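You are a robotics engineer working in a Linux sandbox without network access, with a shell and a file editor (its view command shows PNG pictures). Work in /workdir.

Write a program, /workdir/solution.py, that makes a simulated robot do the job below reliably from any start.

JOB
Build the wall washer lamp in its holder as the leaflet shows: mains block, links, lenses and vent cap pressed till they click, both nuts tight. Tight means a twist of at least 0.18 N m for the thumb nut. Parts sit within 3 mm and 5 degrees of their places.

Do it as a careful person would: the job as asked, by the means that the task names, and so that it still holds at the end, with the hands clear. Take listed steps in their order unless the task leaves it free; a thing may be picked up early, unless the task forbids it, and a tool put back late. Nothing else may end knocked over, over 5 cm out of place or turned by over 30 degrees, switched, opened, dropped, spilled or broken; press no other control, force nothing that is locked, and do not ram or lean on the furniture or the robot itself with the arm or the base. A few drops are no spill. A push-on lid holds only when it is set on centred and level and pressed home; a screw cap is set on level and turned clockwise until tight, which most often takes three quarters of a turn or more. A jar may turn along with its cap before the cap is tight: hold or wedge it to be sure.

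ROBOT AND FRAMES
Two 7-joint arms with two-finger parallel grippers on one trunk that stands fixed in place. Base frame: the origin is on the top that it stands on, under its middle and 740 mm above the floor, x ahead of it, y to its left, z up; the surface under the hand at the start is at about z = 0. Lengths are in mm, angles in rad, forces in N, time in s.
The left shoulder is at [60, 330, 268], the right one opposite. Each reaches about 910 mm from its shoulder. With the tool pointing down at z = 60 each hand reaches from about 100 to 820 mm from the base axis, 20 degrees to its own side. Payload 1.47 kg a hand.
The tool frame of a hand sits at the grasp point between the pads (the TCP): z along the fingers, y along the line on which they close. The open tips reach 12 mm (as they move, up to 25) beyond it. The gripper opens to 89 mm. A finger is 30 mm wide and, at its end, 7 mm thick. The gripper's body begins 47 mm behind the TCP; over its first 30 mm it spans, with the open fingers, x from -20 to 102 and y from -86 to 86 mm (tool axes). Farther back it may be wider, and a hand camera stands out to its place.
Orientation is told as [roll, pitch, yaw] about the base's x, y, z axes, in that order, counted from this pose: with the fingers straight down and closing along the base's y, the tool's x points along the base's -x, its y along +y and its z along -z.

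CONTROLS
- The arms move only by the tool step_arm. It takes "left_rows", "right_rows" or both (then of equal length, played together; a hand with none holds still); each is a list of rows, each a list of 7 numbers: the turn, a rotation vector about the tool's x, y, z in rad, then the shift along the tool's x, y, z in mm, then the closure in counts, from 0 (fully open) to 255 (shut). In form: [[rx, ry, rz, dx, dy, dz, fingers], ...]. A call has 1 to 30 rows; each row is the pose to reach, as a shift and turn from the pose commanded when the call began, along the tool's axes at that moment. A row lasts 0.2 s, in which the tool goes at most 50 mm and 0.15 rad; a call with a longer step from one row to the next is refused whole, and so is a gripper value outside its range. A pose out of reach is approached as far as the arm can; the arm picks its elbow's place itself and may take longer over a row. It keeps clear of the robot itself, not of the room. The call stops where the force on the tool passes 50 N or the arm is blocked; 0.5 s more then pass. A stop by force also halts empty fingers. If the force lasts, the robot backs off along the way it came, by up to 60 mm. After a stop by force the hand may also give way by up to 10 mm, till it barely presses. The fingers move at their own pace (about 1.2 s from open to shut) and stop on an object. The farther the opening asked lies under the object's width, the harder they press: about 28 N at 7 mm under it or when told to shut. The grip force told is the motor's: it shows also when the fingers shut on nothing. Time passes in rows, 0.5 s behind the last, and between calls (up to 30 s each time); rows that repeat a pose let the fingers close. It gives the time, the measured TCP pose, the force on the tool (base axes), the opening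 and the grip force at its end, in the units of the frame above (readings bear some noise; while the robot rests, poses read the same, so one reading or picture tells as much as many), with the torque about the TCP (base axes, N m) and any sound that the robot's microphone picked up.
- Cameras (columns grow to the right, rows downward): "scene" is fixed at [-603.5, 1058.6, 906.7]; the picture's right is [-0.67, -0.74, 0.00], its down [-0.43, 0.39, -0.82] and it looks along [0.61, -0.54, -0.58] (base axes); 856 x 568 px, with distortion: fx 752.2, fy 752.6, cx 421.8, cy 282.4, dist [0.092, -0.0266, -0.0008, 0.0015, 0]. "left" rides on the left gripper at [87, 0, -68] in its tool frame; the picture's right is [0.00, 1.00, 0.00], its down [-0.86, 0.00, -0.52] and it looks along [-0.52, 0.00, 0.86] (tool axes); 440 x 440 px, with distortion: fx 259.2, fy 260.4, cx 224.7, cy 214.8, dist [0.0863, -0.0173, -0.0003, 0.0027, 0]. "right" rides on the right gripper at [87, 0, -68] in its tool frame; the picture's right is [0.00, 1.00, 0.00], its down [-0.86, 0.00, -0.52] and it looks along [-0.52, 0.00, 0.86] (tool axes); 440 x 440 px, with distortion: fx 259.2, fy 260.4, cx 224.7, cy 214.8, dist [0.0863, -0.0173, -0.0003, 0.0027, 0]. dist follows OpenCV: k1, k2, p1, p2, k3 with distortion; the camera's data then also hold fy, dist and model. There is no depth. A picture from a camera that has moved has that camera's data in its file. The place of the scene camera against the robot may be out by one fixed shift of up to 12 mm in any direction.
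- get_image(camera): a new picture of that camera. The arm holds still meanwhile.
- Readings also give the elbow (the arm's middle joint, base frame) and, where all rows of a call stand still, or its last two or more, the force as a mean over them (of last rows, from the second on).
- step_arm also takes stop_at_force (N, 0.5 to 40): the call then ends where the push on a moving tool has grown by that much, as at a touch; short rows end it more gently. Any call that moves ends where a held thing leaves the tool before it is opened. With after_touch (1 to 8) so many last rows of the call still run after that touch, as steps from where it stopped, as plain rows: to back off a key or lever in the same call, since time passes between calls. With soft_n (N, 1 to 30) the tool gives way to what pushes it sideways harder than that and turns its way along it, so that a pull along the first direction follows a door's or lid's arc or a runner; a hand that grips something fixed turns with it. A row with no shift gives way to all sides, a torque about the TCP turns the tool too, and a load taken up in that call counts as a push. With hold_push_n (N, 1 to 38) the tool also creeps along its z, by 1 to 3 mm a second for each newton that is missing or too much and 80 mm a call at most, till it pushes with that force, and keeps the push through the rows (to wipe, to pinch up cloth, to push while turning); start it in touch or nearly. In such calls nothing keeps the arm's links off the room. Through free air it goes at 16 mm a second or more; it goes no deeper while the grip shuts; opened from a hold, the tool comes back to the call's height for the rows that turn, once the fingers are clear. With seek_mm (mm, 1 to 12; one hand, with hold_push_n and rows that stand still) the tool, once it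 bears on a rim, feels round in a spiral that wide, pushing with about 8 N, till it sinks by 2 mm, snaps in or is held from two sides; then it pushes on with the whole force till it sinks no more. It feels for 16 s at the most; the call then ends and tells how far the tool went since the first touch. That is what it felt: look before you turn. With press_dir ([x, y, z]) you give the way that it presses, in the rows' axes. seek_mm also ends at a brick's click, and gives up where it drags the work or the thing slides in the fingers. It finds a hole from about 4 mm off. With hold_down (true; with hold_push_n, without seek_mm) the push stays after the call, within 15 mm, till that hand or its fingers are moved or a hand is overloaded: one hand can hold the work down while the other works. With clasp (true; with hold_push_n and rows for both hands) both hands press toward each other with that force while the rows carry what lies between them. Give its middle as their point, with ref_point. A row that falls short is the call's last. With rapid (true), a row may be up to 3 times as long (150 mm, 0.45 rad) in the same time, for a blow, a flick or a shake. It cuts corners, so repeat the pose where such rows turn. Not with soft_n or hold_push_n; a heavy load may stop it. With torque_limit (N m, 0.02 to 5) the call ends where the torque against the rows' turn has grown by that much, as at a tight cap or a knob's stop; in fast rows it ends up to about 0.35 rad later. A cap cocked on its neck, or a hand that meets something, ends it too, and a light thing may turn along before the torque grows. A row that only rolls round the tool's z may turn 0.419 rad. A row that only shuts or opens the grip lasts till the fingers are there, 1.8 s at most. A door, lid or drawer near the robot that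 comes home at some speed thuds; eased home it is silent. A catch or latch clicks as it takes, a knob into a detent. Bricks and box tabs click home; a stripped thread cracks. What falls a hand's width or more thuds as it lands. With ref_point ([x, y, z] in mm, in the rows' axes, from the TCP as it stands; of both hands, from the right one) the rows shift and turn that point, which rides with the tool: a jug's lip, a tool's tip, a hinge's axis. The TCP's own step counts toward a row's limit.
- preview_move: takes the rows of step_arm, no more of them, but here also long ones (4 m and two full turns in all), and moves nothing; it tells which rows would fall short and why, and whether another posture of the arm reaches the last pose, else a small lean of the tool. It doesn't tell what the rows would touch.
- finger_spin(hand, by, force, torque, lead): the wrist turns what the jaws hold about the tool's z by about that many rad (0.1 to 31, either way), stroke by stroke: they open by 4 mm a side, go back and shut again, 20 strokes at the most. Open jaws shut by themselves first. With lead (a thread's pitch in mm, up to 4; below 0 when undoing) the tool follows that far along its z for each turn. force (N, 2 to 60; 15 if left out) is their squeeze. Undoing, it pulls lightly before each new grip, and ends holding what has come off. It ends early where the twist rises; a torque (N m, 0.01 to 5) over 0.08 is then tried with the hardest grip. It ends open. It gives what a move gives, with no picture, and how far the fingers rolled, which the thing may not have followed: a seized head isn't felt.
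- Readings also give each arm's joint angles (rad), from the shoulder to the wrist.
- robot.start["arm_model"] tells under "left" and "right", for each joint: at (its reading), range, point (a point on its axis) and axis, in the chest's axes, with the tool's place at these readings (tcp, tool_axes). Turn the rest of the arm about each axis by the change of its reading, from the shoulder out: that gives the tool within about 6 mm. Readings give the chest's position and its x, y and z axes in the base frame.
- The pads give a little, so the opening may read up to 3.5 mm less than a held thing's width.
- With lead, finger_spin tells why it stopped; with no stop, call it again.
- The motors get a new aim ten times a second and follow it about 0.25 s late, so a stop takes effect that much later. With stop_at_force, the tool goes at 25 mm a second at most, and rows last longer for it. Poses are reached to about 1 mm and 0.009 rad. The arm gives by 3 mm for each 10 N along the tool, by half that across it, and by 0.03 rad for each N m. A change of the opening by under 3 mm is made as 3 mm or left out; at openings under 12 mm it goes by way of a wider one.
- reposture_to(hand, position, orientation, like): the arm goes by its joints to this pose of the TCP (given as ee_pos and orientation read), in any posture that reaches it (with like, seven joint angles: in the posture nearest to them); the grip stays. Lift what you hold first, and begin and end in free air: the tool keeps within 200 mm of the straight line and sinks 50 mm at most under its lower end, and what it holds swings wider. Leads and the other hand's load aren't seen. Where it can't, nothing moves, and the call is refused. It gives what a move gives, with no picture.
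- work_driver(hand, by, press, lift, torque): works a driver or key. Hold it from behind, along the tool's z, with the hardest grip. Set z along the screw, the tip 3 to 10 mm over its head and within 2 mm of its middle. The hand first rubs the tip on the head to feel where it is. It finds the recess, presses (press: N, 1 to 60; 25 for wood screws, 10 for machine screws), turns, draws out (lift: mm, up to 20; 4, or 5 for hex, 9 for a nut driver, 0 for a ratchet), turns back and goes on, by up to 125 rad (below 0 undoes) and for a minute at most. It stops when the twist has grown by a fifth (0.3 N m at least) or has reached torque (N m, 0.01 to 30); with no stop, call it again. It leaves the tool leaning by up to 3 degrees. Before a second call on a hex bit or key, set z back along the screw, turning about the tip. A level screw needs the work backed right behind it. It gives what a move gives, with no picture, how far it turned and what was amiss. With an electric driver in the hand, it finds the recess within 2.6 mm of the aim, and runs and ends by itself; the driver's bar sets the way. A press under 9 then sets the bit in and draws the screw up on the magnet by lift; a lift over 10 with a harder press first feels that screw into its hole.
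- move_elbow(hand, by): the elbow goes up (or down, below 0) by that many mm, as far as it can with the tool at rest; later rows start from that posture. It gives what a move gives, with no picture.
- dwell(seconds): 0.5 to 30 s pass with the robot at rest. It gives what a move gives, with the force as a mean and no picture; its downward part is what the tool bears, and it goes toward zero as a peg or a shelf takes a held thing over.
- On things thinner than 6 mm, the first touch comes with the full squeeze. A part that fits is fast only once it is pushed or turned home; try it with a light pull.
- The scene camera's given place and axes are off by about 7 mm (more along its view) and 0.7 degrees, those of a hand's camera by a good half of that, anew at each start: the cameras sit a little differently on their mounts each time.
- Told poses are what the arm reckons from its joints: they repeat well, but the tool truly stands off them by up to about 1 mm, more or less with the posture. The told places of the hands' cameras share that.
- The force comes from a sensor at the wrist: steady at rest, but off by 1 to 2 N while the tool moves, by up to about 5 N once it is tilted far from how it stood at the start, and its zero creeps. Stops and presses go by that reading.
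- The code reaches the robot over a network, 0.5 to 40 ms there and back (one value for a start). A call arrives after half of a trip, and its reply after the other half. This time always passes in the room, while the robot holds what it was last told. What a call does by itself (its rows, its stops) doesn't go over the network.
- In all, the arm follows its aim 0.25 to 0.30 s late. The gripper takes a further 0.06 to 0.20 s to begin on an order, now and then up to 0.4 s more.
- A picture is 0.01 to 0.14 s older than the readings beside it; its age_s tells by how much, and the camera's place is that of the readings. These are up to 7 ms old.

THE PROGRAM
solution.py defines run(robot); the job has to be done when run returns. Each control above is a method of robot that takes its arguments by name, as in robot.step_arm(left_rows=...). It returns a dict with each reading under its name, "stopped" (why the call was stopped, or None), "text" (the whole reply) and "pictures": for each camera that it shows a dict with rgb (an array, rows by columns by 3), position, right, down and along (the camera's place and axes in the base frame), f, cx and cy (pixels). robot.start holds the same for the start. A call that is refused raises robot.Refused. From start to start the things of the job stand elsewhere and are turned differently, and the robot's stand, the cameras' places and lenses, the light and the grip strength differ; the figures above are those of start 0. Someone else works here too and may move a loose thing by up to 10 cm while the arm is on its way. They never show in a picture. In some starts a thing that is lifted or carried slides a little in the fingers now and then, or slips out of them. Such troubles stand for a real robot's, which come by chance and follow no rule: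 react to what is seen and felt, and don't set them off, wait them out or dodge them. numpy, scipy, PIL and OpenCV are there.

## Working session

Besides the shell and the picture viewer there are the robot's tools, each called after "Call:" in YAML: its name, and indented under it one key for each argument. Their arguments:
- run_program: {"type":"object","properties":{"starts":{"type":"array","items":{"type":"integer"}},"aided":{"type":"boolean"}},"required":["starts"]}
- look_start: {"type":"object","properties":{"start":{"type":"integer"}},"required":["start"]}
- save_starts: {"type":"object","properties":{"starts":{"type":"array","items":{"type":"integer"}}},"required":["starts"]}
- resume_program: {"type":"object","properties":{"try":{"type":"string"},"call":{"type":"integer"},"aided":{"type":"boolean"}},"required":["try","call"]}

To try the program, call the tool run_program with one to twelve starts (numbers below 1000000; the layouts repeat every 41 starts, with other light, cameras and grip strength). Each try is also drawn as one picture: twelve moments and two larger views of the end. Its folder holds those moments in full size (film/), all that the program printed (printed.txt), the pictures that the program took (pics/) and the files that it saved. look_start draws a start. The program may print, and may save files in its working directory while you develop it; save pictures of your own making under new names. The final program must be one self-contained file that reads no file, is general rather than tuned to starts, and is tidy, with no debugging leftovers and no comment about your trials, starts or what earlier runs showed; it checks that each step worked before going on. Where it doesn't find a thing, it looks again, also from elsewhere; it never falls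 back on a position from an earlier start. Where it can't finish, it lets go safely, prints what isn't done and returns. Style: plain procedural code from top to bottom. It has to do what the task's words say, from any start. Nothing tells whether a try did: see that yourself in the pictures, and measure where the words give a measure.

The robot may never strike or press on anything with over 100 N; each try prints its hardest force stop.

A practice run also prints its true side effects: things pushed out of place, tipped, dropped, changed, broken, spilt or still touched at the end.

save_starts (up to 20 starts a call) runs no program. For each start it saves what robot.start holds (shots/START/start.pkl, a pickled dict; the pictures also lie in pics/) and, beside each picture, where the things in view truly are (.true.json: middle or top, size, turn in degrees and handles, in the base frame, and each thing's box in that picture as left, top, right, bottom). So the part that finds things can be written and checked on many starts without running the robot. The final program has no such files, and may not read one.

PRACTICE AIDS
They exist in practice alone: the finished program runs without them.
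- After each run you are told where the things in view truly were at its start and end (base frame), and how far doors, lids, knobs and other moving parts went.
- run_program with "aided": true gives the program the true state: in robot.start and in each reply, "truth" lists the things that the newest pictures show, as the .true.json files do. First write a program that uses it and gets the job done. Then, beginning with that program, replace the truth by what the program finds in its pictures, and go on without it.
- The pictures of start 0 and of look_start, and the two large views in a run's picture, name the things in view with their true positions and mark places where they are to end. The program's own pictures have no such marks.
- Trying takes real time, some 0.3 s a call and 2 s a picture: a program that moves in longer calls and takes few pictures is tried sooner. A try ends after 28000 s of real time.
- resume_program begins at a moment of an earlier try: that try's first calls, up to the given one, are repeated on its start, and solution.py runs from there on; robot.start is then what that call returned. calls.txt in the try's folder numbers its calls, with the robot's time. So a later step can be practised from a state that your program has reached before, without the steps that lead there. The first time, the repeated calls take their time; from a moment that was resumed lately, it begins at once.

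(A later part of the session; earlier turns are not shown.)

```bash
cd /workdir && cat src/5_find.py src/6_look.py
```

```text
# ---------------------------------------------------------------- finding things

SMALL_PARTS = {"driver": 21, "mains block": 9, "red module": 22, "green module": 22, "blue module": 22,
               "link": 8.5, "reflector": 19, "lens": 18.5, "nut": 13, "vent cap": 11}


def spots(view, inside, outside, radius, z):
    """Where a disc of this radius on the level z shows the one colour map and its rim the other,
    as a list of (merit, point), best first."""
    eye, along = view.pose[:3, 3], view.pose[:3, 2]
    height = eye[2] - z
    step = max(height / view.focal[0], radius / 8)
    middle = eye + along * height / max(-along[2], 0.5)
    grid = level_grid(middle, min(1.7 * height, 480), step, z)
    pixels = project(view, grid)
    seen = in_picture(view, pixels).astype(np.float32)
    ticks = np.arange(-int((radius + 14) / step), int((radius + 14) / step) + 1) * step
    out = np.hypot(*np.meshgrid(ticks, ticks)) - radius

    def mean(image, mask):
        return cv2.filter2D(image, -1, (mask / mask.sum()).astype(np.float32), borderType=cv2.BORDER_CONSTANT)

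    core, rim = out < 0, (out > 3) & (out < 12)
    merit = (mean(sample(inside, pixels) * seen, core) * mean(sample(outside, pixels) * seen, rim)
             / np.maximum(mean(seen, rim), 0.7))
    peaks = (merit == ndimage.maximum_filter(merit, int(2 * radius / step) | 1)) & (merit > 0.15) & in_clear_sight(view, pixels)
    found = []
    for value, point in sorted(zip(merit[peaks], grid[peaks]), key=lambda spot: -spot[0]):
        if all(np.linalg.norm(point - other) > radius for _, other in found):
            found.append((value, point))
    return found


def rows_of_three(first, second, third):
    """Poses of the rows of three spots that lie 62 mm apart, one from each list, with their merits."""
    rows = []
    for (a, start), (b, middle), (c, end) in product(first[:14], second[:14], third[:14]):
        if abs(np.linalg.norm(end - start) - 124) < 10 and np.linalg.norm((start + end) / 2 - middle) < 5:
            rows.append((a * b * c, frame(*middle[:2], 0, np.arctan2(*(end - start)[1::-1]))))
    return rows


def dot_spots(view, colour):
    colours = colour_maps(view)
    return spots(view, np.maximum(colours[colour], colours["mat"] * (colour == "green")), colours["pale"], 7.5, PLATE)


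def find_lamp(views):
    rows = [row for view in views for row in rows_of_three(*(dot_spots(view, colour) for colour in DOTS))]
    return max(rows, key=lambda row: row[0])[1] if rows else None


def find_cover(view):
    """The cover, from its three windows: a list of (merit, pose) with one entry at most."""
    colours, form = colour_maps(view), SHAPES["cover"]
    windows = spots(view, np.maximum(1 - colours["plain"], ramp(colours["value"], 0.45, 0.3)), colours["plain"], 14, 41.4)
    found = []
    for _, row in rows_of_three(windows, windows, windows):
        pose = row @ frame(-WINDOWS[1])
        body, beyond = (project(view, place(pose, oblong(40, 30, 41.4, x))) for x in (-125, 211))
        shows = [np.mean(sample(colours["plain"], ends) - 0.5) * in_clear_sight(view, ends).mean() for ends in (body, beyond)]
        if shows[0] - shows[1] > 0.2 and mean_at(view, "value", pose, disc(8, 41.4, WINDOWS[1])) < 0.8:
            pose, outline, marks = fit_edges(view, form, pose, (0, 1, 3))
            found.append(((outline + marks) / 2, pose))
    return sorted(found, key=lambda entry: -entry[0])[:1]


def slant(view, point):
    """How far the line of sight to the point is from upright."""
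    x, y, z = view.pose[:3, 3] - point
    return np.arctan2(np.hypot(x, y), z)


def overlap(part, other):
    """Whether two sightings would take up the same place."""
    if "cover" in (part.kind, other.kind):
        return part.kind == other.kind
    return distance(part.pose, other.pose) < max(SMALL_PARTS[part.kind] + SMALL_PARTS[other.kind] - 4, 20)


def hidden(view, obstacles, point):
    """Whether one of the obstacles stands between the camera and the point, or on the point."""
    return gap(obstacles, np.linspace(point, view.pose[:3, 3], 60), 1) < 0


def apartness(view, form, pose):
    """How much of what lies just around a part is the mat or its tape marks (0 to 1)."""
    points, normals, is_mark = model_edges(view, form, pose)
    pixels = project(view, place(pose, points)) + normals * (2 + 3 / pixel_size(view, pose[:3, 3]))
    pixels = pixels[~is_mark & in_clear_sight(view, pixels)]
    colours = colour_maps(view)
    return sample(np.maximum(colours["mat"], colours["yellow"]), pixels).mean() if len(pixels) > 8 else 0.0


def sightings(bench, view, sought):
    """The upright loose parts that a view shows on the mat, as records of kind, pose and merit,
    together with those of the sought ones that no other part explains better."""
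    colours = colour_maps(view)
    blockers = bench.tall + lamp_blocks(bench.lamp)[:1]
    covers = [Record(kind="cover", pose=pose, merit=merit) for merit, pose in find_cover(view) if merit > 0.5
              and gap(lamp_blocks(bench.lamp), place(pose, box_surface((-150, 150), (-20, 20), (10, 15), 20))) > 0]
    covers = sorted(covers + [part for part in sought if part.kind == "cover" and part.merit > 0.5], key=lambda part: -part.merit)[:1]
    for part in covers or [part for part in bench.loose if part.kind == "cover"]:
        blockers = blockers + shape_blocks(SHAPES["cover"], part.pose)
    seen = []
    for kind, radius in SMALL_PARTS.items():
        form = SHAPES[kind]
        ground = np.maximum(colours["mat"], colours["yellow"] * (form.colour != "yellow"))
        for merit, point in spots(view, colours[form.colour], ground, radius, form.height / 2):
            if merit > 0.22 and on_bench(bench, point) and slant(view, point) < 0.96 and not hidden(view, blockers, point):
                merit, pose = locate(view, kind, frame(*point[:2]), 9 + form.radius - radius)
                seen.append(Record(kind=kind, pose=pose, merit=merit * ramp(apartness(view, form, pose), 0.5, 0.8)))
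    sought = [part for part in sought if part.kind != "cover"]
    seen = sought + [part for part in seen if not any(part.kind == other.kind and overlap(part, other) for other in sought)]
    parts = []
    for part in sorted(seen, key=lambda part: -part.merit):
        if part.merit > 0.4 and not any(overlap(part, other) for other in parts):
            parts.append(part)
    for part in parts + covers:
        part.coarseness = pixel_size(view, part.pose[:3, 3])
    return parts + covers


def on_bench(bench, point, within=720):
    along, across, _ = place(inverse(bench.lamp), point)
    return abs(along - LAMP_MIDDLE) < within and abs(across) < 450


def shows_bare(view, part):
    """Whether the view shows that the part is not where it is thought to be."""
    form, colours = SHAPES[part.kind], colour_maps(view)
    pixels = project(view, place(part.pose, form.bodies[0].mean(0) + 0.7 * (form.bodies[0] - form.bodies[0].mean(0))))
    pixels = pixels[in_clear_sight(view, pixels)]
    return len(pixels) > len(form.bodies[0]) / 2 and sample(colours["mat"], pixels).mean() > 0.8


def take_in(bench, view, sought=()):
    """Brings the list of loose parts up to date with a view. Returns the parts that it shows."""
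    parts = sightings(bench, view, list(sought))
    bench.loose = [part for part in bench.loose if not shows_bare(view, part)]
    for part in parts:
        rivals = [other for other in bench.loose if overlap(part, other)]
        if all(trust(part) > trust(other) or (other.kind == part.kind and distance(part.pose, other.pose) > 8)
               for other in rivals):
            bench.loose = [other for other in bench.loose if all(other is not rival for rival in rivals)] + [part]
    return parts


def suspects(bench, view, kind):
    """Points at which a view shows a patch of this kind's colour and size that no known thing accounts for."""
    form, colour = SHAPES[kind], colour_maps(view)[SHAPES[kind].colour]
    eye, level = view.pose[:3, 3], form.height / 2
    grid = level_grid(eye + view.pose[:3, 2] * eye[2] / max(-view.pose[2, 2], 0.5), eye[2], 1.5, level)
    pixels = project(view, grid)
    patches = ((sample(colour, pixels) > 0.5) & in_clear_sight(view, pixels)).astype(np.uint8)
    known = [place(part.pose, SHAPES[part.kind].points) for part in bench.built + bench.loose]
    known += [place(bench.lamp, prism(oblong, (360, 98, 0, LAMP_MIDDLE), (360, 98, PLATE, LAMP_MIDDLE)))]
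    for points in known:
        fill_hull(patches, (on_level(view, points, level) - grid[0, 0])[:, :2] / 1.5, 0)
    labels, count = ndimage.label(ndimage.binary_opening(ndimage.binary_fill_holes(patches), np.ones((4, 4))))
    found = []
    for label in range(1, count + 1):
        patch = grid[labels == label]
        middle = patch.mean(0)
        if len(patch) > 50 and np.linalg.norm(patch - middle, axis=1).max() < 1.2 * form.radius + form.height / 2 + 4 \
                and on_bench(bench, middle) and not hidden(view, bench.tall, middle):
            found.append(middle)
    return found


def change_on_lamp(bench, before, after):
    """Points of the largest patch on or against the holder that has come since the earlier view, or None."""
    level = 35.0
    grid = level_grid(place(bench.lamp, [LAMP_MIDDLE, 0, 0]), 260, 1.0, level)
    old, new = (np.log(cv2.GaussianBlur(sample(view.rgb, project(view, grid)), (0, 0), 1.2) + 25) for view in (before, after))
    pixels = project(after, grid)
    seen = in_clear_sight(after, pixels) & (sample(colour_maps(after)["mat"], pixels) < 0.5)
    changed = (seen & (abs(new - old - np.median((new - old)[seen], 0)).max(2) > 0.12)).astype(np.uint8)
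    zone = np.zeros_like(changed)
    for image, points, value in [(zone, place(bench.lamp, prism(oblong, *((376, 114, z, LAMP_MIDDLE) for z in (0, 60)))), 1),
                                 *((changed, place(part.pose, SHAPES[part.kind].points), 0) for part in bench.loose)]:
        fill_hull(image, (on_level(after, points, level) - grid[0, 0])[:, :2], value)
    solid = ndimage.binary_fill_holes(ndimage.binary_closing(ndimage.binary_opening(changed, np.ones((2, 2))), np.ones((5, 5))))
    labels, count = ndimage.label(ndimage.binary_opening(solid, np.ones((9, 9))))
    areas = [(zone[labels == label]).sum() for label in range(1, count + 1)]
    if DEV: cv2.imwrite("change_%d.png" % DEV.calls, np.hstack([np.exp(new)[..., ::-1] - 25, np.dstack([changed * 255, (labels > 0) * 255, zone * 90])]))  #dev
    if max(areas, default=0) < 60:
        return None
    patch, surface = grid[labels == np.argmax(areas) + 1], lamp_surface(bench)
    rest = next((z for z in range(100, 8, -2) if gap(surface, on_level(after, patch.mean(0)[None], z)) < 8), 8)
    return on_level(after, patch, rest + 3)


def trust(part):
    return part.merit / part.coarseness ** 0.5


def furniture(bench, views):
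    """Obstacles for the leaning leaflet and the bin behind the lamp, from the mat that they hide."""
    grid = level_grid(place(bench.lamp, [LAMP_MIDDLE, 0, 0]), 760, 4, 0)
    bare, shown = np.zeros(grid.shape[:2], bool), {"pale": 0, "blue": 0}
    for view in views:
        pixels = project(view, grid)
        seen = in_clear_sight(view, pixels)
        bare |= seen & (sample(colour_maps(view)["mat"], pixels) > 0.7)
        shown = {colour: share + seen * sample(colour_maps(view)[colour], pixels) for colour, share in shown.items()}
    behind = (grid[..., 0] > bench.lamp[0, 3] + 170) & (grid[..., 0] < bench.lamp[0, 3] + 420)
    regions, count = ndimage.label(ndimage.binary_opening(behind & ~bare, np.ones((21, 21))))
    blocks = []
    for label in range(1, count + 1):
        x, y, _ = grid[regions == label].T
        front = x < np.percentile(x, 1) + 40
        left, right = y[front].max() + 8, y[front].min() - 8
        foot = frame(np.percentile(x, 1) - 8, (left + right) / 2)
        if (shown["blue"][regions == label] > 0.5).mean() > 0.3:
            blocks.append(block(foot @ frame(120), 240, left - right, 130))
        elif left - right > 300:
            blocks += [block(foot @ frame(tilt=0.45) @ frame(100, 0, -60), 200, left - right, 380)]
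    return blocks


# ---------------------------------------------------------------- looking around

def overhead_views(arm, bearings, radius, height):
    """Views straight down from places on a circle round the arm's column."""
    bench = arm.bench
    for bearing in bearings:
        camera = from_polar(arm, arm.side * np.radians(bearing), radius, height, tilt=-CAMERA_TILT)
        pose = camera @ frame(-CAMERA_AHEAD, 0, -CAMERA_UP)
        if (bench.lamp is None or on_bench(bench, camera[:3, 3], 680)) and reach_left(arm, pose) > 0 and reaches(arm, pose):
            yield take_view(arm)


def viewpoints(arm, point, heading):
    """Free hand poses from which the camera shows the point, the nearest and steepest views with this heading first."""
    bearing, poses = polar(arm, frame(*point))[0], []
    for turned, back, aside, height in product((heading, bearing, bearing + 1.3, bearing - 1.3),
                                               (68, 45, 20, -10, -40, -80, -125), (0, 45, -45, 90, -90, 130, -130),
                                               (55, 80, 110, 150, 200, 260)):
        out, up = np.hypot(CAMERA_AHEAD - back, aside), CAMERA_UP + height
        if abs(aside) < 0.5 * up and out < 0.85 * up:
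            poses.append((up + out + 45 * abs(wrap(turned - heading)), frame(*point, turned) @ frame(-back, aside, height)))
    for _, pose in sorted(poses, key=lambda entry: entry[0]):
        if reach_left(arm, pose, EASY_FOLD) > 0 and polar(arm, pose)[1] > 195 and not ruled_out(arm, pose) \
                and is_free(arm.bench, [pose], hand_points(89), 12):
            yield pose


def look_at(arm, point, heading):
    """A view of the point from close by, or None where the arm finds no place for it."""
    arm.opening = WIDE_OPEN
    for pose in islice(viewpoints(arm, point, heading), 4):
        if reaches(arm, pose):
            return take_view(arm)
    return None


def overview_poses(arm):
    """Hand poses from which the camera shows the whole lamp, or most of it, the best first."""
    middle = arm.bench.lamp @ frame(LAMP_MIDDLE)
    area, poses = place(middle, box_surface((-200, 200), (-65, 65), (0, 60), 40)), []
    for height, turn, tilt, ahead in product((330, 390, 450), (0, 0.7, -0.7, 1.4, -1.4), (0, -0.27, -0.54), range(-120, 200, 40)):
        camera = frame(*middle[:2, 3], height, polar(arm, middle)[0] + turn) @ frame(ahead, tilt=tilt)
        up, left, back = place(inverse(camera @ frame(tilt=CAMERA_TILT)), area).T
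        shown = (np.maximum(abs(up), abs(left)) < -0.78 * back) & clear_of_gripper(left / back, up / back)
        poses.append((height + abs(ahead) + 25 * abs(turn) - 1500 * shown.mean(), camera @ frame(-CAMERA_AHEAD, 0, -CAMERA_UP)))
    return (pose for _, pose in sorted(poses, key=lambda entry: entry[0])
            if reach_left(arm, pose, EASY_FOLD) > 15 and is_free(arm.bench, [pose], hand_points(89), 12))


def remember_lamp(arm):
    """Keeps a picture of the whole lamp, to tell later whether something has fallen on it."""
    arm.opening, arm.bench.overview = WIDE_OPEN, None
    for pose in islice(overview_poses(arm), 4):
        if reaches(arm, pose):
            arm.bench.overview = Record(arm=arm, pose=pose, view=take_view(arm))
            return


def stray_on_lamp(bench):
    """Points of what has come to lie on or against the lamp since it was last pictured, or None."""
    last = bench.overview
    if last is None:
        return None
    last.arm.opening = WIDE_OPEN
    travel(last.arm, last.pose)
    settle(last.arm, last.pose, 1.0)
    return change_on_lamp(bench, last.view, take_view(last.arm))


def measure(view, form, guess, spread=2.0):
    """Fits a shape that lies within a few mm of the guess, keeping its heading. Returns (merit, pose)."""
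    fits = [fit_edges(view, form, shifted(guess, x, y), (0, 1), (3, 2, 1.5, 1.5))
            for x, y in spread * np.array([(0, 0), (1, 0), (-1, 0), (0, 1), (0, -1)])]
    return max(((0.6 * outline + 0.4 * marks - 0.02 * distance(pose, guess), pose) for pose, outline, marks in fits),
               key=lambda fit: fit[0])


def dot_sightings(view, lamp):
    """The pixels at which a view shows the coloured dots, with their places along the lamp."""
    found = []
    for colour, x in DOTS.items():
        expected = place(lamp, [x, 0, PLATE])
        near = [point for merit, point in dot_spots(view, colour) if merit > 0.4 and np.linalg.norm(point - expected) < 28]
        if near:
            pose, outline, _ = fit_edges(view, SHAPES["dot"], frame(*near[0]), (0, 1))
            if outline > 0.6 and in_clear_sight(view, project(view, place(pose, disc(10, 0)))).all():
                found.append((view, x, project(view, pose[:3, 3])))
    return found


def calibrate(arm):
    """Finds how the camera truly sits on the hand, and where this arm reckons the lamp to be,
    from views of the dots with the hand turned several ways."""
    bench, found = arm.bench, []
    dots = [place(bench.lamp, [x, 0, PLATE]) for x in DOTS.values()]
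    dots.sort(key=lambda dot: abs(polar(arm, frame(*dot))[1] - 380))
    for turn, back, height in ((0, -20, 190), (-1.9, -20, 190), (-1.9, 35, 85), (0, 35, 85), (1.9, 35, 85), (1.9, -20, 190)):
        poses = [frame(*dot, polar(arm, frame(*dot))[0] + turn * share) @ frame(-back, 0, height)
                 for share in (1, 0.8) for dot in dots]
        poses = [pose for pose in poses if reach_left(arm, pose, EASY_FOLD) > 0 and is_free(bench, [pose], hand_points(89), 12)]
        if any(reaches(arm, pose) for pose in poses[:3]):
            found += dot_sightings(take_view(arm), bench.lamp)
    if len({id(view) for view, _, _ in found}) < 4 or len({x for _, x, _ in found}) < 2:
        raise Failed(f"the {arm.name} camera does not see the lamp's dots")

    def misses(values):
        lamp, errors = frame(*values[6:8], 0, values[8]), [values[:3] / 30, values[3:6] * 10]
        for view, x, pixel in found:
            view.pose = view.told @ frame(*values[:6])
            errors.append(project(view, place(lamp, [x, 0, PLATE])) - pixel)
        return np.concatenate(errors)

    fit = least_squares(misses, np.r_[arm.mount, bench.lamp[:2, 3], heading_of(bench.lamp)], x_scale="jac")
    fit = least_squares(misses, fit.x, x_scale="jac", loss="soft_l1", f_scale=0.5)
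    note("calibrated", arm.name, len(found), fit.x[:3], np.degrees(fit.x[3:6]), fit.x[6:8], np.degrees(fit.x[8]), np.std(fit.fun[6:]), abs(fit.fun[6:]).max())  #dev
    arm.mount = fit.x[:6]
    arm.lamp = bench.lamp = frame(*fit.x[6:8], 0, fit.x[8])


def survey(bench):
    """Finds the lamp, the furniture and the loose parts, and calibrates both cameras."""
    for arm in bench.arms + bench.arms[:1]:
        if not arm.parked:
            arm.parked = reposture(arm, parking_pose(arm))
    views = []
    for radius, height in ((370, 440), (300, 400)):
        for arm in bench.arms:
            for bearing in (-75, -40, -5, 30, 65, 100):
                views += [(arm, view) for view in overhead_views(arm, [bearing], radius, height)]
                if bench.lamp is None:
                    bench.lamp = find_lamp([views[-1][1]])
        if bench.lamp is not None:
            break
    else:
        raise Failed("the lamp's base is not to be seen")
    bench.tall = robot_blocks(bench.arms) + furniture(bench, [view for _, view in views])
    for arm in bench.arms[::-1]:
        calibrate(arm)
    for arm, view in views:
        view.pose = view.told @ frame(*arm.mount)
    bench.tall = robot_blocks(bench.arms) + furniture(bench, [view for _, view in views])
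    for _, view in views:
        take_in(bench, view)
    remember_lamp(bench.arms[0])
    note("loose", [(part.kind, part.pose[:2, 3].round(1).tolist(), round(float(part.merit), 2)) for part in bench.loose])  #dev


def of_kind(bench, kind):
    return [part for part in bench.loose if part.kind == kind]


def examine(bench, view, kind, guess, expected=None):
    """Takes in a close view of the place where a part is thought to lie. Returns the part, if it is there."""
    if kind == "cover":
        pose, outline, marks = fit_edges(view, SHAPES[kind], guess, (0, 1, 3), (9, 6, 4, 3, 2, 1.5))
        merit = min(outline, marks)
    elif kind in bench.fallen:
        merit, pose = identify(view, kind, [*place(guess, SHAPES[kind].points.mean(0))[:2], 0], 24, expected)
    else:
        merit, pose = locate(view, kind, guess, 18)
    sought = [Record(kind=kind, pose=pose, merit=merit)]
    seen = [part for part in take_in(bench, view, sought) if part.kind == kind and distance(part.pose, guess) < 35]
    note("looked", kind, guess[:2, 3], [(part.pose[:2, 3], np.degrees(lean_of(part.pose)), part.merit, truth_off(part.pose, kind)) for part in seen], [part.merit for part in sought])  #dev
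    return min(seen, key=lambda part: distance(part.pose, guess), default=None)


def inspect(bench, kind, point):
    """Looks from close by whether a part of this kind lies at the point."""
    spot = frame(*point[:2])
    for arm in sorted(bench.arms, key=lambda arm: abs(polar(arm, spot)[1] - 400) + 150 * arm.parked):
        view = look_at(arm, point + [0, 0, 12], polar(arm, spot)[0])
        if view is not None:
            examine(bench, view, kind, spot)
            return


def search(bench, kind, wanted, around, tries=None):
    """Looks again from above, nearest to a place first, till so many parts of this kind are known."""
    bench.searches += 1
    shift = 12 * (bench.searches % 3 - 1)
    places = [(arm, bearing + shift, radius, height) for radius, height in ((290, 330), (470, 400))
              for arm in bench.arms for bearing in range(-90, 110, 30)]
    places.sort(key=lambda at: distance(around, from_polar(at[0], at[0].side * np.radians(at[1]), at[2], 0)))
    inspected = []
    for arm, bearing, radius, height in places[:tries]:
        arm.opening = WIDE_OPEN
        for view in overhead_views(arm, [bearing], radius, height):
            take_in(bench, view)
            points = suspects(bench, view, kind) if kind in bench.fallen - {"cover"} else []
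            note("search", kind, len(of_kind(bench, kind)), wanted, points)  #dev
            for point in sorted(points, key=lambda point: distance(around, frame(*point)))[:3]:
                if len(of_kind(bench, kind)) < wanted and all(np.linalg.norm(point - other) > 15 for other in inspected):
                    inspected.append(point)
                    inspect(bench, kind, point)
        if len(of_kind(bench, kind)) >= wanted:
            return
```

```bash
cd /workdir && cat src/7_pick.py
```

```text
# ---------------------------------------------------------------- planning grasps

def handling(width, tips, rim, entered, offset=0.0, probe=(0, 0)):
    """A part's size between the fingers, the height of the fingertips above its underside, how high above
    its seat it stands when it misses it and at most when it has entered, the grip's place along it, and
    the opening and the depth under its top at which the fingertips rest on it."""
    return Record(width=width, tips=tips, rim=rim, entered=entered, offset=offset, probe=probe)


HANDLING = {"driver": handling(40, 7, 5, 3, offset=-4), "mains block": handling(36, 6, 8, 6),
            **{f"{colour} module": handling(42, 2, 11, 7, probe=(24, 5)) for colour in DOTS},
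            "link": handling(16, 4, 9.5, 6.5, offset=4), "reflector": handling(38, 6, 5, 3.2, probe=(22, 0)),
            "lens": handling(38, 5, 4, 2.8), "cover": handling(58, 16, 21, 10, probe=(36, 9.1)),
            "nut": handling(26, 5, 17.6, 12), "vent cap": handling(22, 3, 9, 5)}
WRIST_TURNS = (0, 0.8, -0.8, 1.6, -1.6)


def is_upright(part):
    return lean_of(part.pose) < 0.1


def lowest(pose, points):
    return place(pose, points)[:, 2].min()


def building_grips(part):
    """The grips with which an upright part can be built in, as (the part's pose or one that looks the same,
    the hand's pose in the part's frame, width)."""
    how, turns = HANDLING[part.kind], SHAPES[part.kind].turns or 16
    grips = [frame(how.offset, 0, how.tips + tip_length(how.width), turn) for turn in (0, PI)]
    return [(part.pose @ frame(heading=2 * PI * k / turns), grip, how.width) for grip in grips for k in range(turns)]


def flank_headings(part):
    """The headings across which the fingers meet the part squarely."""
    x, y, z = part.pose[:3, :3].T
    if SHAPES[part.kind].turns == 0:
        if abs(z[2]) > 0.99:
            return np.arange(16) * PI / 8
        x = y = np.cross(z, [0, 0, 1])
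    return {np.arctan2(axis[1], axis[0]) + side for axis in (x, y, z) if abs(axis[2]) < 0.12 for side in (PI / 2, -PI / 2)}


def flank_grips(part, headings, tilts):
    """Grips on the flanks of a part however it rests, with the fingers' corners just clear of what it rests on."""
    grips = []
    for heading in headings:
        turned = frame(*part.pose[:2, 3], 0, heading)
        points = place(inverse(turned) @ part.pose, SHAPES[part.kind].points)
        right, left = points[:, 1].min(), points[:, 1].max()
        flanks = [points[abs(points[:, 1] - side) < 1.2] for side in (left, right)]
        low, high = np.max([flank.min(0) for flank in flanks], 0), np.min([flank.max(0) for flank in flanks], 0)
        width, tip, span = left - right, tip_length(left - right), high[0] - low[0]
        for tilt, out, on_pad in product(tilts, (0, 0.2 * span, 0.38 * span) if 30 < span < 60 else (0,), (0, 8, -8, 12, -12)):
            middle = (low + high) / 2 + [out, 0, 0]
            grasp = frame(*middle, tilt=tilt) @ frame(-on_pad, 0, tip - 7)
            grasp = shifted(grasp, z=max(points[:, 2].min() + 1.5 - lowest(grasp, oblong(30, 1, -tip)), 0))
            along, _, up = place(inverse(grasp), middle)
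            if width < 70 and abs(along) < 13 and up > -tip - 1:
                grips.append((part.pose, inverse(part.pose) @ turned @ grasp, width))
    return grips


def finger_room(bench, part, grasp, width):
    """The widest of a few openings with which the hand comes into this pose clear of all else, or None."""
    for opening in int(width + 0.5) + np.array([16, 11, 7]):
        cloud = np.vstack([place(grasp @ frame(z=back), hand_points(opening)) for back in (0, 14, 45, 85)])
        if cloud[:, 2].min() > 0.5 and gap(bench.tall, cloud, 1) > 0 and gap(low_obstacles(bench, part), cloud, 4) > 2.5:
            return opening
    return None


def ease(arm, pose, fold=EASY_FOLD):
    """How easily the arm works in this pose; negative where it cannot."""
    spare = min(reach_left(arm, pose, fold), reach_left(arm, at_least(drawn_back(pose), pose[2, 3] + 90), fold))
    if spare < 0 or ruled_out(arm, pose):
        return min(spare, -5)
    return min(spare, 70) * (1 - 0.1 * abs(polar(arm, pose)[3]) - 0.5 * lean_of(pose))


def grasp_plans(bench, part, grips, worth):
    """The ways to take the part with these grips, best first: easy to reach, with room for the fingers,
    and with a high worth(arm, grip, width) for what is to follow."""
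    plans = []
    for arm, (pose, grip, width) in product(bench.arms, grips):
        at_part = ease(arm, pose @ grip)
        onward = worth(arm, grip, width) if at_part > 0 else 0
        if onward > 0:
            plans.append(Record(arm=arm, part=part, pose=pose, grip=grip, width=width, spare=at_part,
                                ease=np.sqrt(at_part * onward) - 3 * arm.parked))
    tight = []
    for plan in sorted(plans, key=lambda plan: -plan.ease):
        opening = finger_room(bench, part, plan.pose @ plan.grip, plan.width)
        if opening and opening > plan.width + 15:
            yield plan
        elif opening:
            tight.append((round(opening - plan.width), plan))
    yield from (plan for _, plan in sorted(tight, key=lambda entry: -entry[0]))


def building_plans(bench, part, seat):
    return grasp_plans(bench, part, building_grips(part), lambda arm, grip, width: ease(arm, seat @ grip, TIGHTEST_FOLD))


def moving_plans(bench, part):
    grips = flank_grips(part, flank_headings(part), (0, 0.13, 0.26, 0.4, 0.52))
    return grasp_plans(bench, part, grips, lambda arm, grip, width: 70 - np.hypot(*grip[:2, 3]))


def turning_tilt(part, grip, width):
    """How far to tilt the hand back so that a tipped part comes upright, or from upside down onto its side:
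    (how poorly that does, from its miss in angle and the fall that is left; the hand's tilt)."""
    grasp, hand = part.pose @ grip, hand_points(int(width))
    top = place(frame(heading=-heading_of(grasp)), part.pose[:3, 2])
    wanted = np.arctan2(top[0], top[2]) % (2 * PI)
    wanted -= PI / 2 * (wanted > 2)
    options = []
    for tilt in np.radians([-45, -55, -65, -72]):
        fall = lowest(frame(tilt=tilt) @ inverse(grip), SHAPES[part.kind].points) - lowest(frame(tilt=tilt), hand) + 1.5
        options.append((abs(lean_of(grasp) - tilt - wanted) / 0.25 + max(fall, 0) / 9, tilt))
    return min(options)


def turning_plans(bench, part):
    top = part.pose[:3, 2]
    headings = [heading for heading in flank_headings(part) if abs(np.cross(top, frame(heading=heading)[:3, 0])[2]) < 0.15]
    grips = flank_grips(part, headings, (0, 0.2, 0.4, 0.6))
    return grasp_plans(bench, part, grips, lambda arm, grip, width: 70 - 30 * turning_tilt(part, grip, width)[0])


def useful_plans(bench, part, seat):
    return building_plans(bench, part, seat) if is_upright(part) else turning_plans(bench, part)


def free_places(bench, plan, tilt, turns, near):
    """Hand poses with this tilt and one of these wrist turns in which the planned grip puts the part down
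    on free mat, those nearest to the given poses first."""
    arm, form = plan.arm, SHAPES[plan.part.kind]
    in_hand, hand = inverse(plan.grip), hand_points(int(plan.width + 16))
    tilted = frame(tilt=tilt)
    height = max(-lowest(tilted @ in_hand, form.points), 1.5 - lowest(tilted, hand_points(int(plan.width))))
    body = place(in_hand, box_surface(*zip(form.points.min(0), form.points.max(0)), 9))
    obstacles = bench.tall + low_obstacles(bench, plan.part)
    spots = [frame(x, y, height) for x in range(130, 520, 35) for y in range(-630, 631, 35) if on_bench(bench, [x, y, 0], 560)]
    spots.sort(key=lambda spot: sum(distance(spot, pose) for pose in near))
    for spot, turn in product(spots, turns):
        pose = spot @ frame(heading=polar(arm, spot)[0] + turn) @ tilted
        if ease(arm, pose) > 12 and gap(obstacles, place(pose, body), 40) > 25 + 14 * (tilt < 0) \
                and gap(obstacles, place(pose, hand)) > 12:
            yield pose


def better_places(bench, plan, seat):
    """Hand poses that put the part down, resting as it does now, where it can be built in or turned over."""
    others = Record(**{**vars(bench), "loose": [other for other in bench.loose if other is not plan.part]})
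    for pose in free_places(bench, plan, lean_of(plan.pose @ plan.grip), WRIST_TURNS, [plan.pose, plan.pose, seat]):
        onward = next(useful_plans(others, Record(kind=plan.part.kind, pose=pose @ inverse(plan.grip)), seat), None)
        if onward and onward.spare > 15 and onward.ease > 18:
            yield pose


# ---------------------------------------------------------------- picking up and putting down

def turned_like(pose, other, turns):
    """The pose that looks like the first one and is turned most nearly like the other."""
    step = inverse(pose) @ other
    angle = np.arctan2(step[1, 0] - step[0, 1], step[0, 0] + step[1, 1])
    return pose @ frame(heading=round(angle * turns / (2 * PI)) * 2 * PI / turns if turns else angle)


def look_closely(plan):
    """Measures the planned part from close by and brings the plan up to date."""
    arm, bench, kind = plan.arm, plan.arm.bench, plan.part.kind
    heading = heading_of(plan.pose @ plan.grip)
    middle = place(plan.pose, [0, 0, SHAPES[kind].height / 2]) + [0, 0, 8]
    view = look_at(arm, place(frame(*middle, heading), [110 * (kind == "cover"), 0, 12 * (kind == "cover")]), heading)
    if view is None:
        arm.dead_ends.append(plan.pose @ plan.grip)
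        raise Failed(f"the {arm.name} hand has no place to look at the {kind} from")
    bench.loose = [part for part in bench.loose if part is not plan.part]
    part = examine(bench, view, kind, plan.pose, None if is_upright(plan.part) else plan.pose)
    if part is None:
        bench.lost = plan.pose
        raise Failed(f"the {kind} is not where it was")
    pose = turned_like(part.pose, plan.pose, SHAPES[kind].turns)
    if turn_between(pose, plan.pose) > 0.3 or reach_left(arm, pose @ plan.grip, EASY_FOLD - 8) < 0:
        raise Failed(f"the {kind} lies otherwise than it seemed")
    plan.part, plan.pose = part, pose


def pick(plan):
    """Takes the part from the mat and notes how it sits in the hand."""
    arm, bench, kind = plan.arm, plan.arm.bench, plan.part.kind
    look_closely(plan)
    form, grasp = SHAPES[kind], plan.pose @ plan.grip
    opening = finger_room(bench, plan.part, grasp, plan.width)
    if opening is None:
        raise Failed(f"no room for the fingers at the {kind}")
    set_opening(arm, opening)
    over = place(plan.pose, form.points)[:, 2].max() - lowest(grasp, hand_points(opening)) + 13
    above = grasp @ frame(z=over / grasp[2, 2])
    travel(arm, above, grasp)
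    pose, outline, _ = fit_edges(take_view(arm), form, plan.pose, (0, 1))
    note("pregrasp", pose[:2, 3] - plan.pose[:2, 3], outline, opening, over)  #dev
    if outline < 0.3 or distance(pose, plan.pose) > 3.5:
        raise Failed(f"the {kind} has been moved")
    settle(arm, above, 1.0)
    if glide(arm, grasp[:3, 3] - hand_pose(arm)[:3, 3], 5, 2.5) and height_over(arm, grasp) > 2:
        play(arm, arc(arm, hand_pose(arm), above))
        raise Failed(f"a finger came down on something at the {kind}")
    settle(arm, grasp, 0.6, 10)
    set_opening(arm, plan.width - 9)
    width = reading(arm, "grip_width")
    if not plan.width - 3 < width < plan.width + 1.5:
        note("width", width, plan.width)  #dev
        set_opening(arm, opening)
        play(arm, arc(arm, hand_pose(arm), above))
        raise Failed(f"the fingers did not close on the {kind}")
    planned, found = inverse(plan.grip), inverse(hand_pose(arm)) @ plan.pose
    slack = found[:3, 3] - planned[:3, 3]
    arm.held = Record(kind=kind, width=width, in_hand=shifted(planned, slack[0], 0, slack[2]), origin=hand_pose(arm))
    bench.loose = [part for part in bench.loose if part is not plan.part]
    if DEV.truth: take_view(arm)  #dev
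    note("gripped", width, reading(arm, "finger_force"), slack, truth_off(hand_pose(arm) @ arm.held.in_hand, kind))  #dev
    rise(arm, 12)


def let_go(arm, held, height):
    """Opens the fingers a little and lifts them off the part."""
    arm.held = None
    set_opening(arm, held.width + 9)
    rise(arm, height)


def nearest_rest(kind, pose):
    """The resting pose on the mat that a part takes when it is let go in this pose."""
    form = SHAPES[kind]
    middle, options = place(pose, form.points.mean(0)), []
    for rest, k in product(form.rests, range(form.turns or 24)):
        option = rest @ frame(heading=2 * PI * k / (form.turns or 24))
        options.append(frame(*middle[:2]) @ turned_like(frame(), pose @ inverse(option), 0) @ option)
    return min(options, key=lambda option: turn_between(option, pose))


def put_down(arm, places):
    """Sets the held part on the mat with the hand in the first of these poses that proves free,
    or else where it was taken from."""
    held = arm.held
    for goal in chain(islice(places, 6), [held.origin]):
        if go(arm, shifted(goal, z=26), [goal]):
            settle(arm, shifted(goal, z=26), 1.5)
            lower(arm, 26.5, 3, 1.5)
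            note("put", hand_pose(arm)[:3, 3] - goal[:3, 3], np.degrees(polar(arm, goal)[3:5]), reading(arm, "joint angles"))  #dev
            if height_over(arm, goal) < 8 or goal is held.origin:
                break
            rise(arm, 26)
    else:
        raise Failed(f"the {arm.name} hand has no place to put the {held.kind} down")
    part = Record(kind=held.kind, pose=nearest_rest(held.kind, hand_pose(arm) @ held.in_hand), merit=0.6, coarseness=1.0)
    let_go(arm, held, 32)
    arm.bench.loose.append(part)


def move_to_better_place(bench, part, seat):
    """Moves a part that cannot be used from where it lies, or else a neighbour that is in the fingers' way."""
    for plan in islice(moving_plans(bench, part), 6):
        if next(better_places(bench, plan, seat), None) is not None:
            note("relay", part.kind, plan.arm.name, plan.pose[:2, 3], np.degrees(lean_of(plan.pose @ plan.grip)), plan.width)  #dev
            pick(plan)
            put_down(plan.arm, better_places(bench, plan, seat))
            return
    neighbours = [other for other in bench.loose if other.kind != "cover" and 0 < distance(other.pose, part.pose) < 85]
    neighbours.sort(key=lambda other: distance(other.pose, part.pose))
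    plan = next((plan for other in neighbours for plan in moving_plans(bench, other)), None)
    if plan is None:
        bench.loose, bench.lost = [other for other in bench.loose if other is not part], part.pose
        raise Failed(f"the {part.kind} is out of reach")
    note("relay neighbour", plan.part.kind, plan.pose[:2, 3])  #dev
    pick(plan)
    places = free_places(bench, plan, lean_of(plan.pose @ plan.grip), WRIST_TURNS, [plan.pose])
    put_down(plan.arm, (pose for pose in places if distance(pose, part.pose) > 130))


def turn_over(bench, plan):
    """Picks a tipped part up, tilts the hand far back and puts the part down on its next face."""
    cost, tilt = turning_tilt(plan.part, plan.grip, plan.width)
    note("turn", plan.part.kind, plan.arm.name, np.degrees([lean_of(plan.pose), lean_of(plan.pose @ plan.grip), tilt]), cost, plan.width)  #dev
    pick(plan)
    put_down(plan.arm, free_places(bench, plan, tilt, (1.2, -1.2), [plan.pose]))
    straighten(plan.arm, polar(plan.arm, hand_pose(plan.arm))[0])


def stray_plans(bench, kind, patch):
    """Ways to pinch whatever lies at the patch with the fingertips above the lamp, the lowest and narrowest first."""
    solids, plans = lamp_surface(bench) + low_obstacles(Record(lamp=None, built=[], loose=bench.loose)), []
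    for k, along in product(range(24), (0, 11, -11)):
        turned = frame(*patch.mean(0)[:2], 0, heading_of(bench.lamp) + k * PI / 12)
        points = place(inverse(turned), patch)
        right, left = np.percentile(points[abs(points[:, 0] - along) < 15, 1], [0, 100])
        width, opening = left - right, int(min(left - right + 22, 86))
        sweep = box_surface((-15, 15), (-opening / 2, opening / 2), (0, 0.1), 4) + [along, (left + right) / 2, 0]
        for tips in np.arange(2, patch[0, 2] + 12, 2) if width < 76 else ():
            grasp = turned @ frame(along, (left + right) / 2, tips + tip_length(width - 4))
            if gap(solids, place(shifted(turned, z=tips), sweep), 3) > 1.5 \
                    and gap(solids + bench.tall, place(grasp, hand_points(opening)), 3) > 1.5:
                plans += [(tips + 0.5 * width + 0.4 * abs(along) + 3 * arm.parked,
                           Record(arm=arm, part=Record(kind=kind), pose=turned, grasp=grasp, width=width, opening=opening))
                          for arm in bench.arms if ease(arm, grasp, TIGHTEST_FOLD) > 0]
                break
    return [plan for _, plan in sorted(plans, key=lambda entry: entry[0])]


def clear_lamp(bench, kind):
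    """Takes a part that has fallen on or against the lamp to the mat, where it is searched for afterwards."""
    for higher in (0, 5, 0, 10, -2):
        patch = stray_on_lamp(bench)
        plans = [] if patch is None else stray_plans(bench, kind, patch)
        note("stray", kind, None if patch is None else (place(inverse(bench.lamp), patch.mean(0)), len(patch), truth_near(frame(*patch.mean(0)), kind)), len(plans))  #dev
        if not plans:
            return
        plan = plans[0]
        arm, grasp = plan.arm, shifted(plan.grasp, z=higher)
        travel(arm, shifted(grasp, z=60), grasp)
        set_opening(arm, plan.opening)
        if lower(arm, height_over(arm, grasp), 4, 2.5):
            rise(arm, 2.5)
        set_opening(arm, 0)
        width = reading(arm, "grip_width")
        note("pinch", place(inverse(bench.lamp), hand_pose(arm)[:3, 3]), np.degrees(wrap(heading_of(grasp) - heading_of(bench.lamp))), height_over(arm, grasp), plan.width, width)  #dev
        if width < 7 or lower(arm, -7, 4, 0.5):
            set_opening(arm, plan.opening)
            rise(arm, 45)
            continue
        rise(arm, 35, 5)
        plan.width, plan.grip = reading(arm, "grip_width"), frame(z=tip_length(width) + 25)
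        arm.held = held = Record(kind=kind, width=plan.width, in_hand=inverse(plan.grip), origin=shifted(grasp, z=2))
        for goal in islice(free_places(bench, plan, 0, WRIST_TURNS, [grasp]), 6):
            if go(arm, shifted(goal, z=10), [shifted(goal, z=-24)]):
                lower(arm, 34, 3, 1.6)
                bench.lost = hand_pose(arm)
                let_go(arm, held, 45)
                return
```

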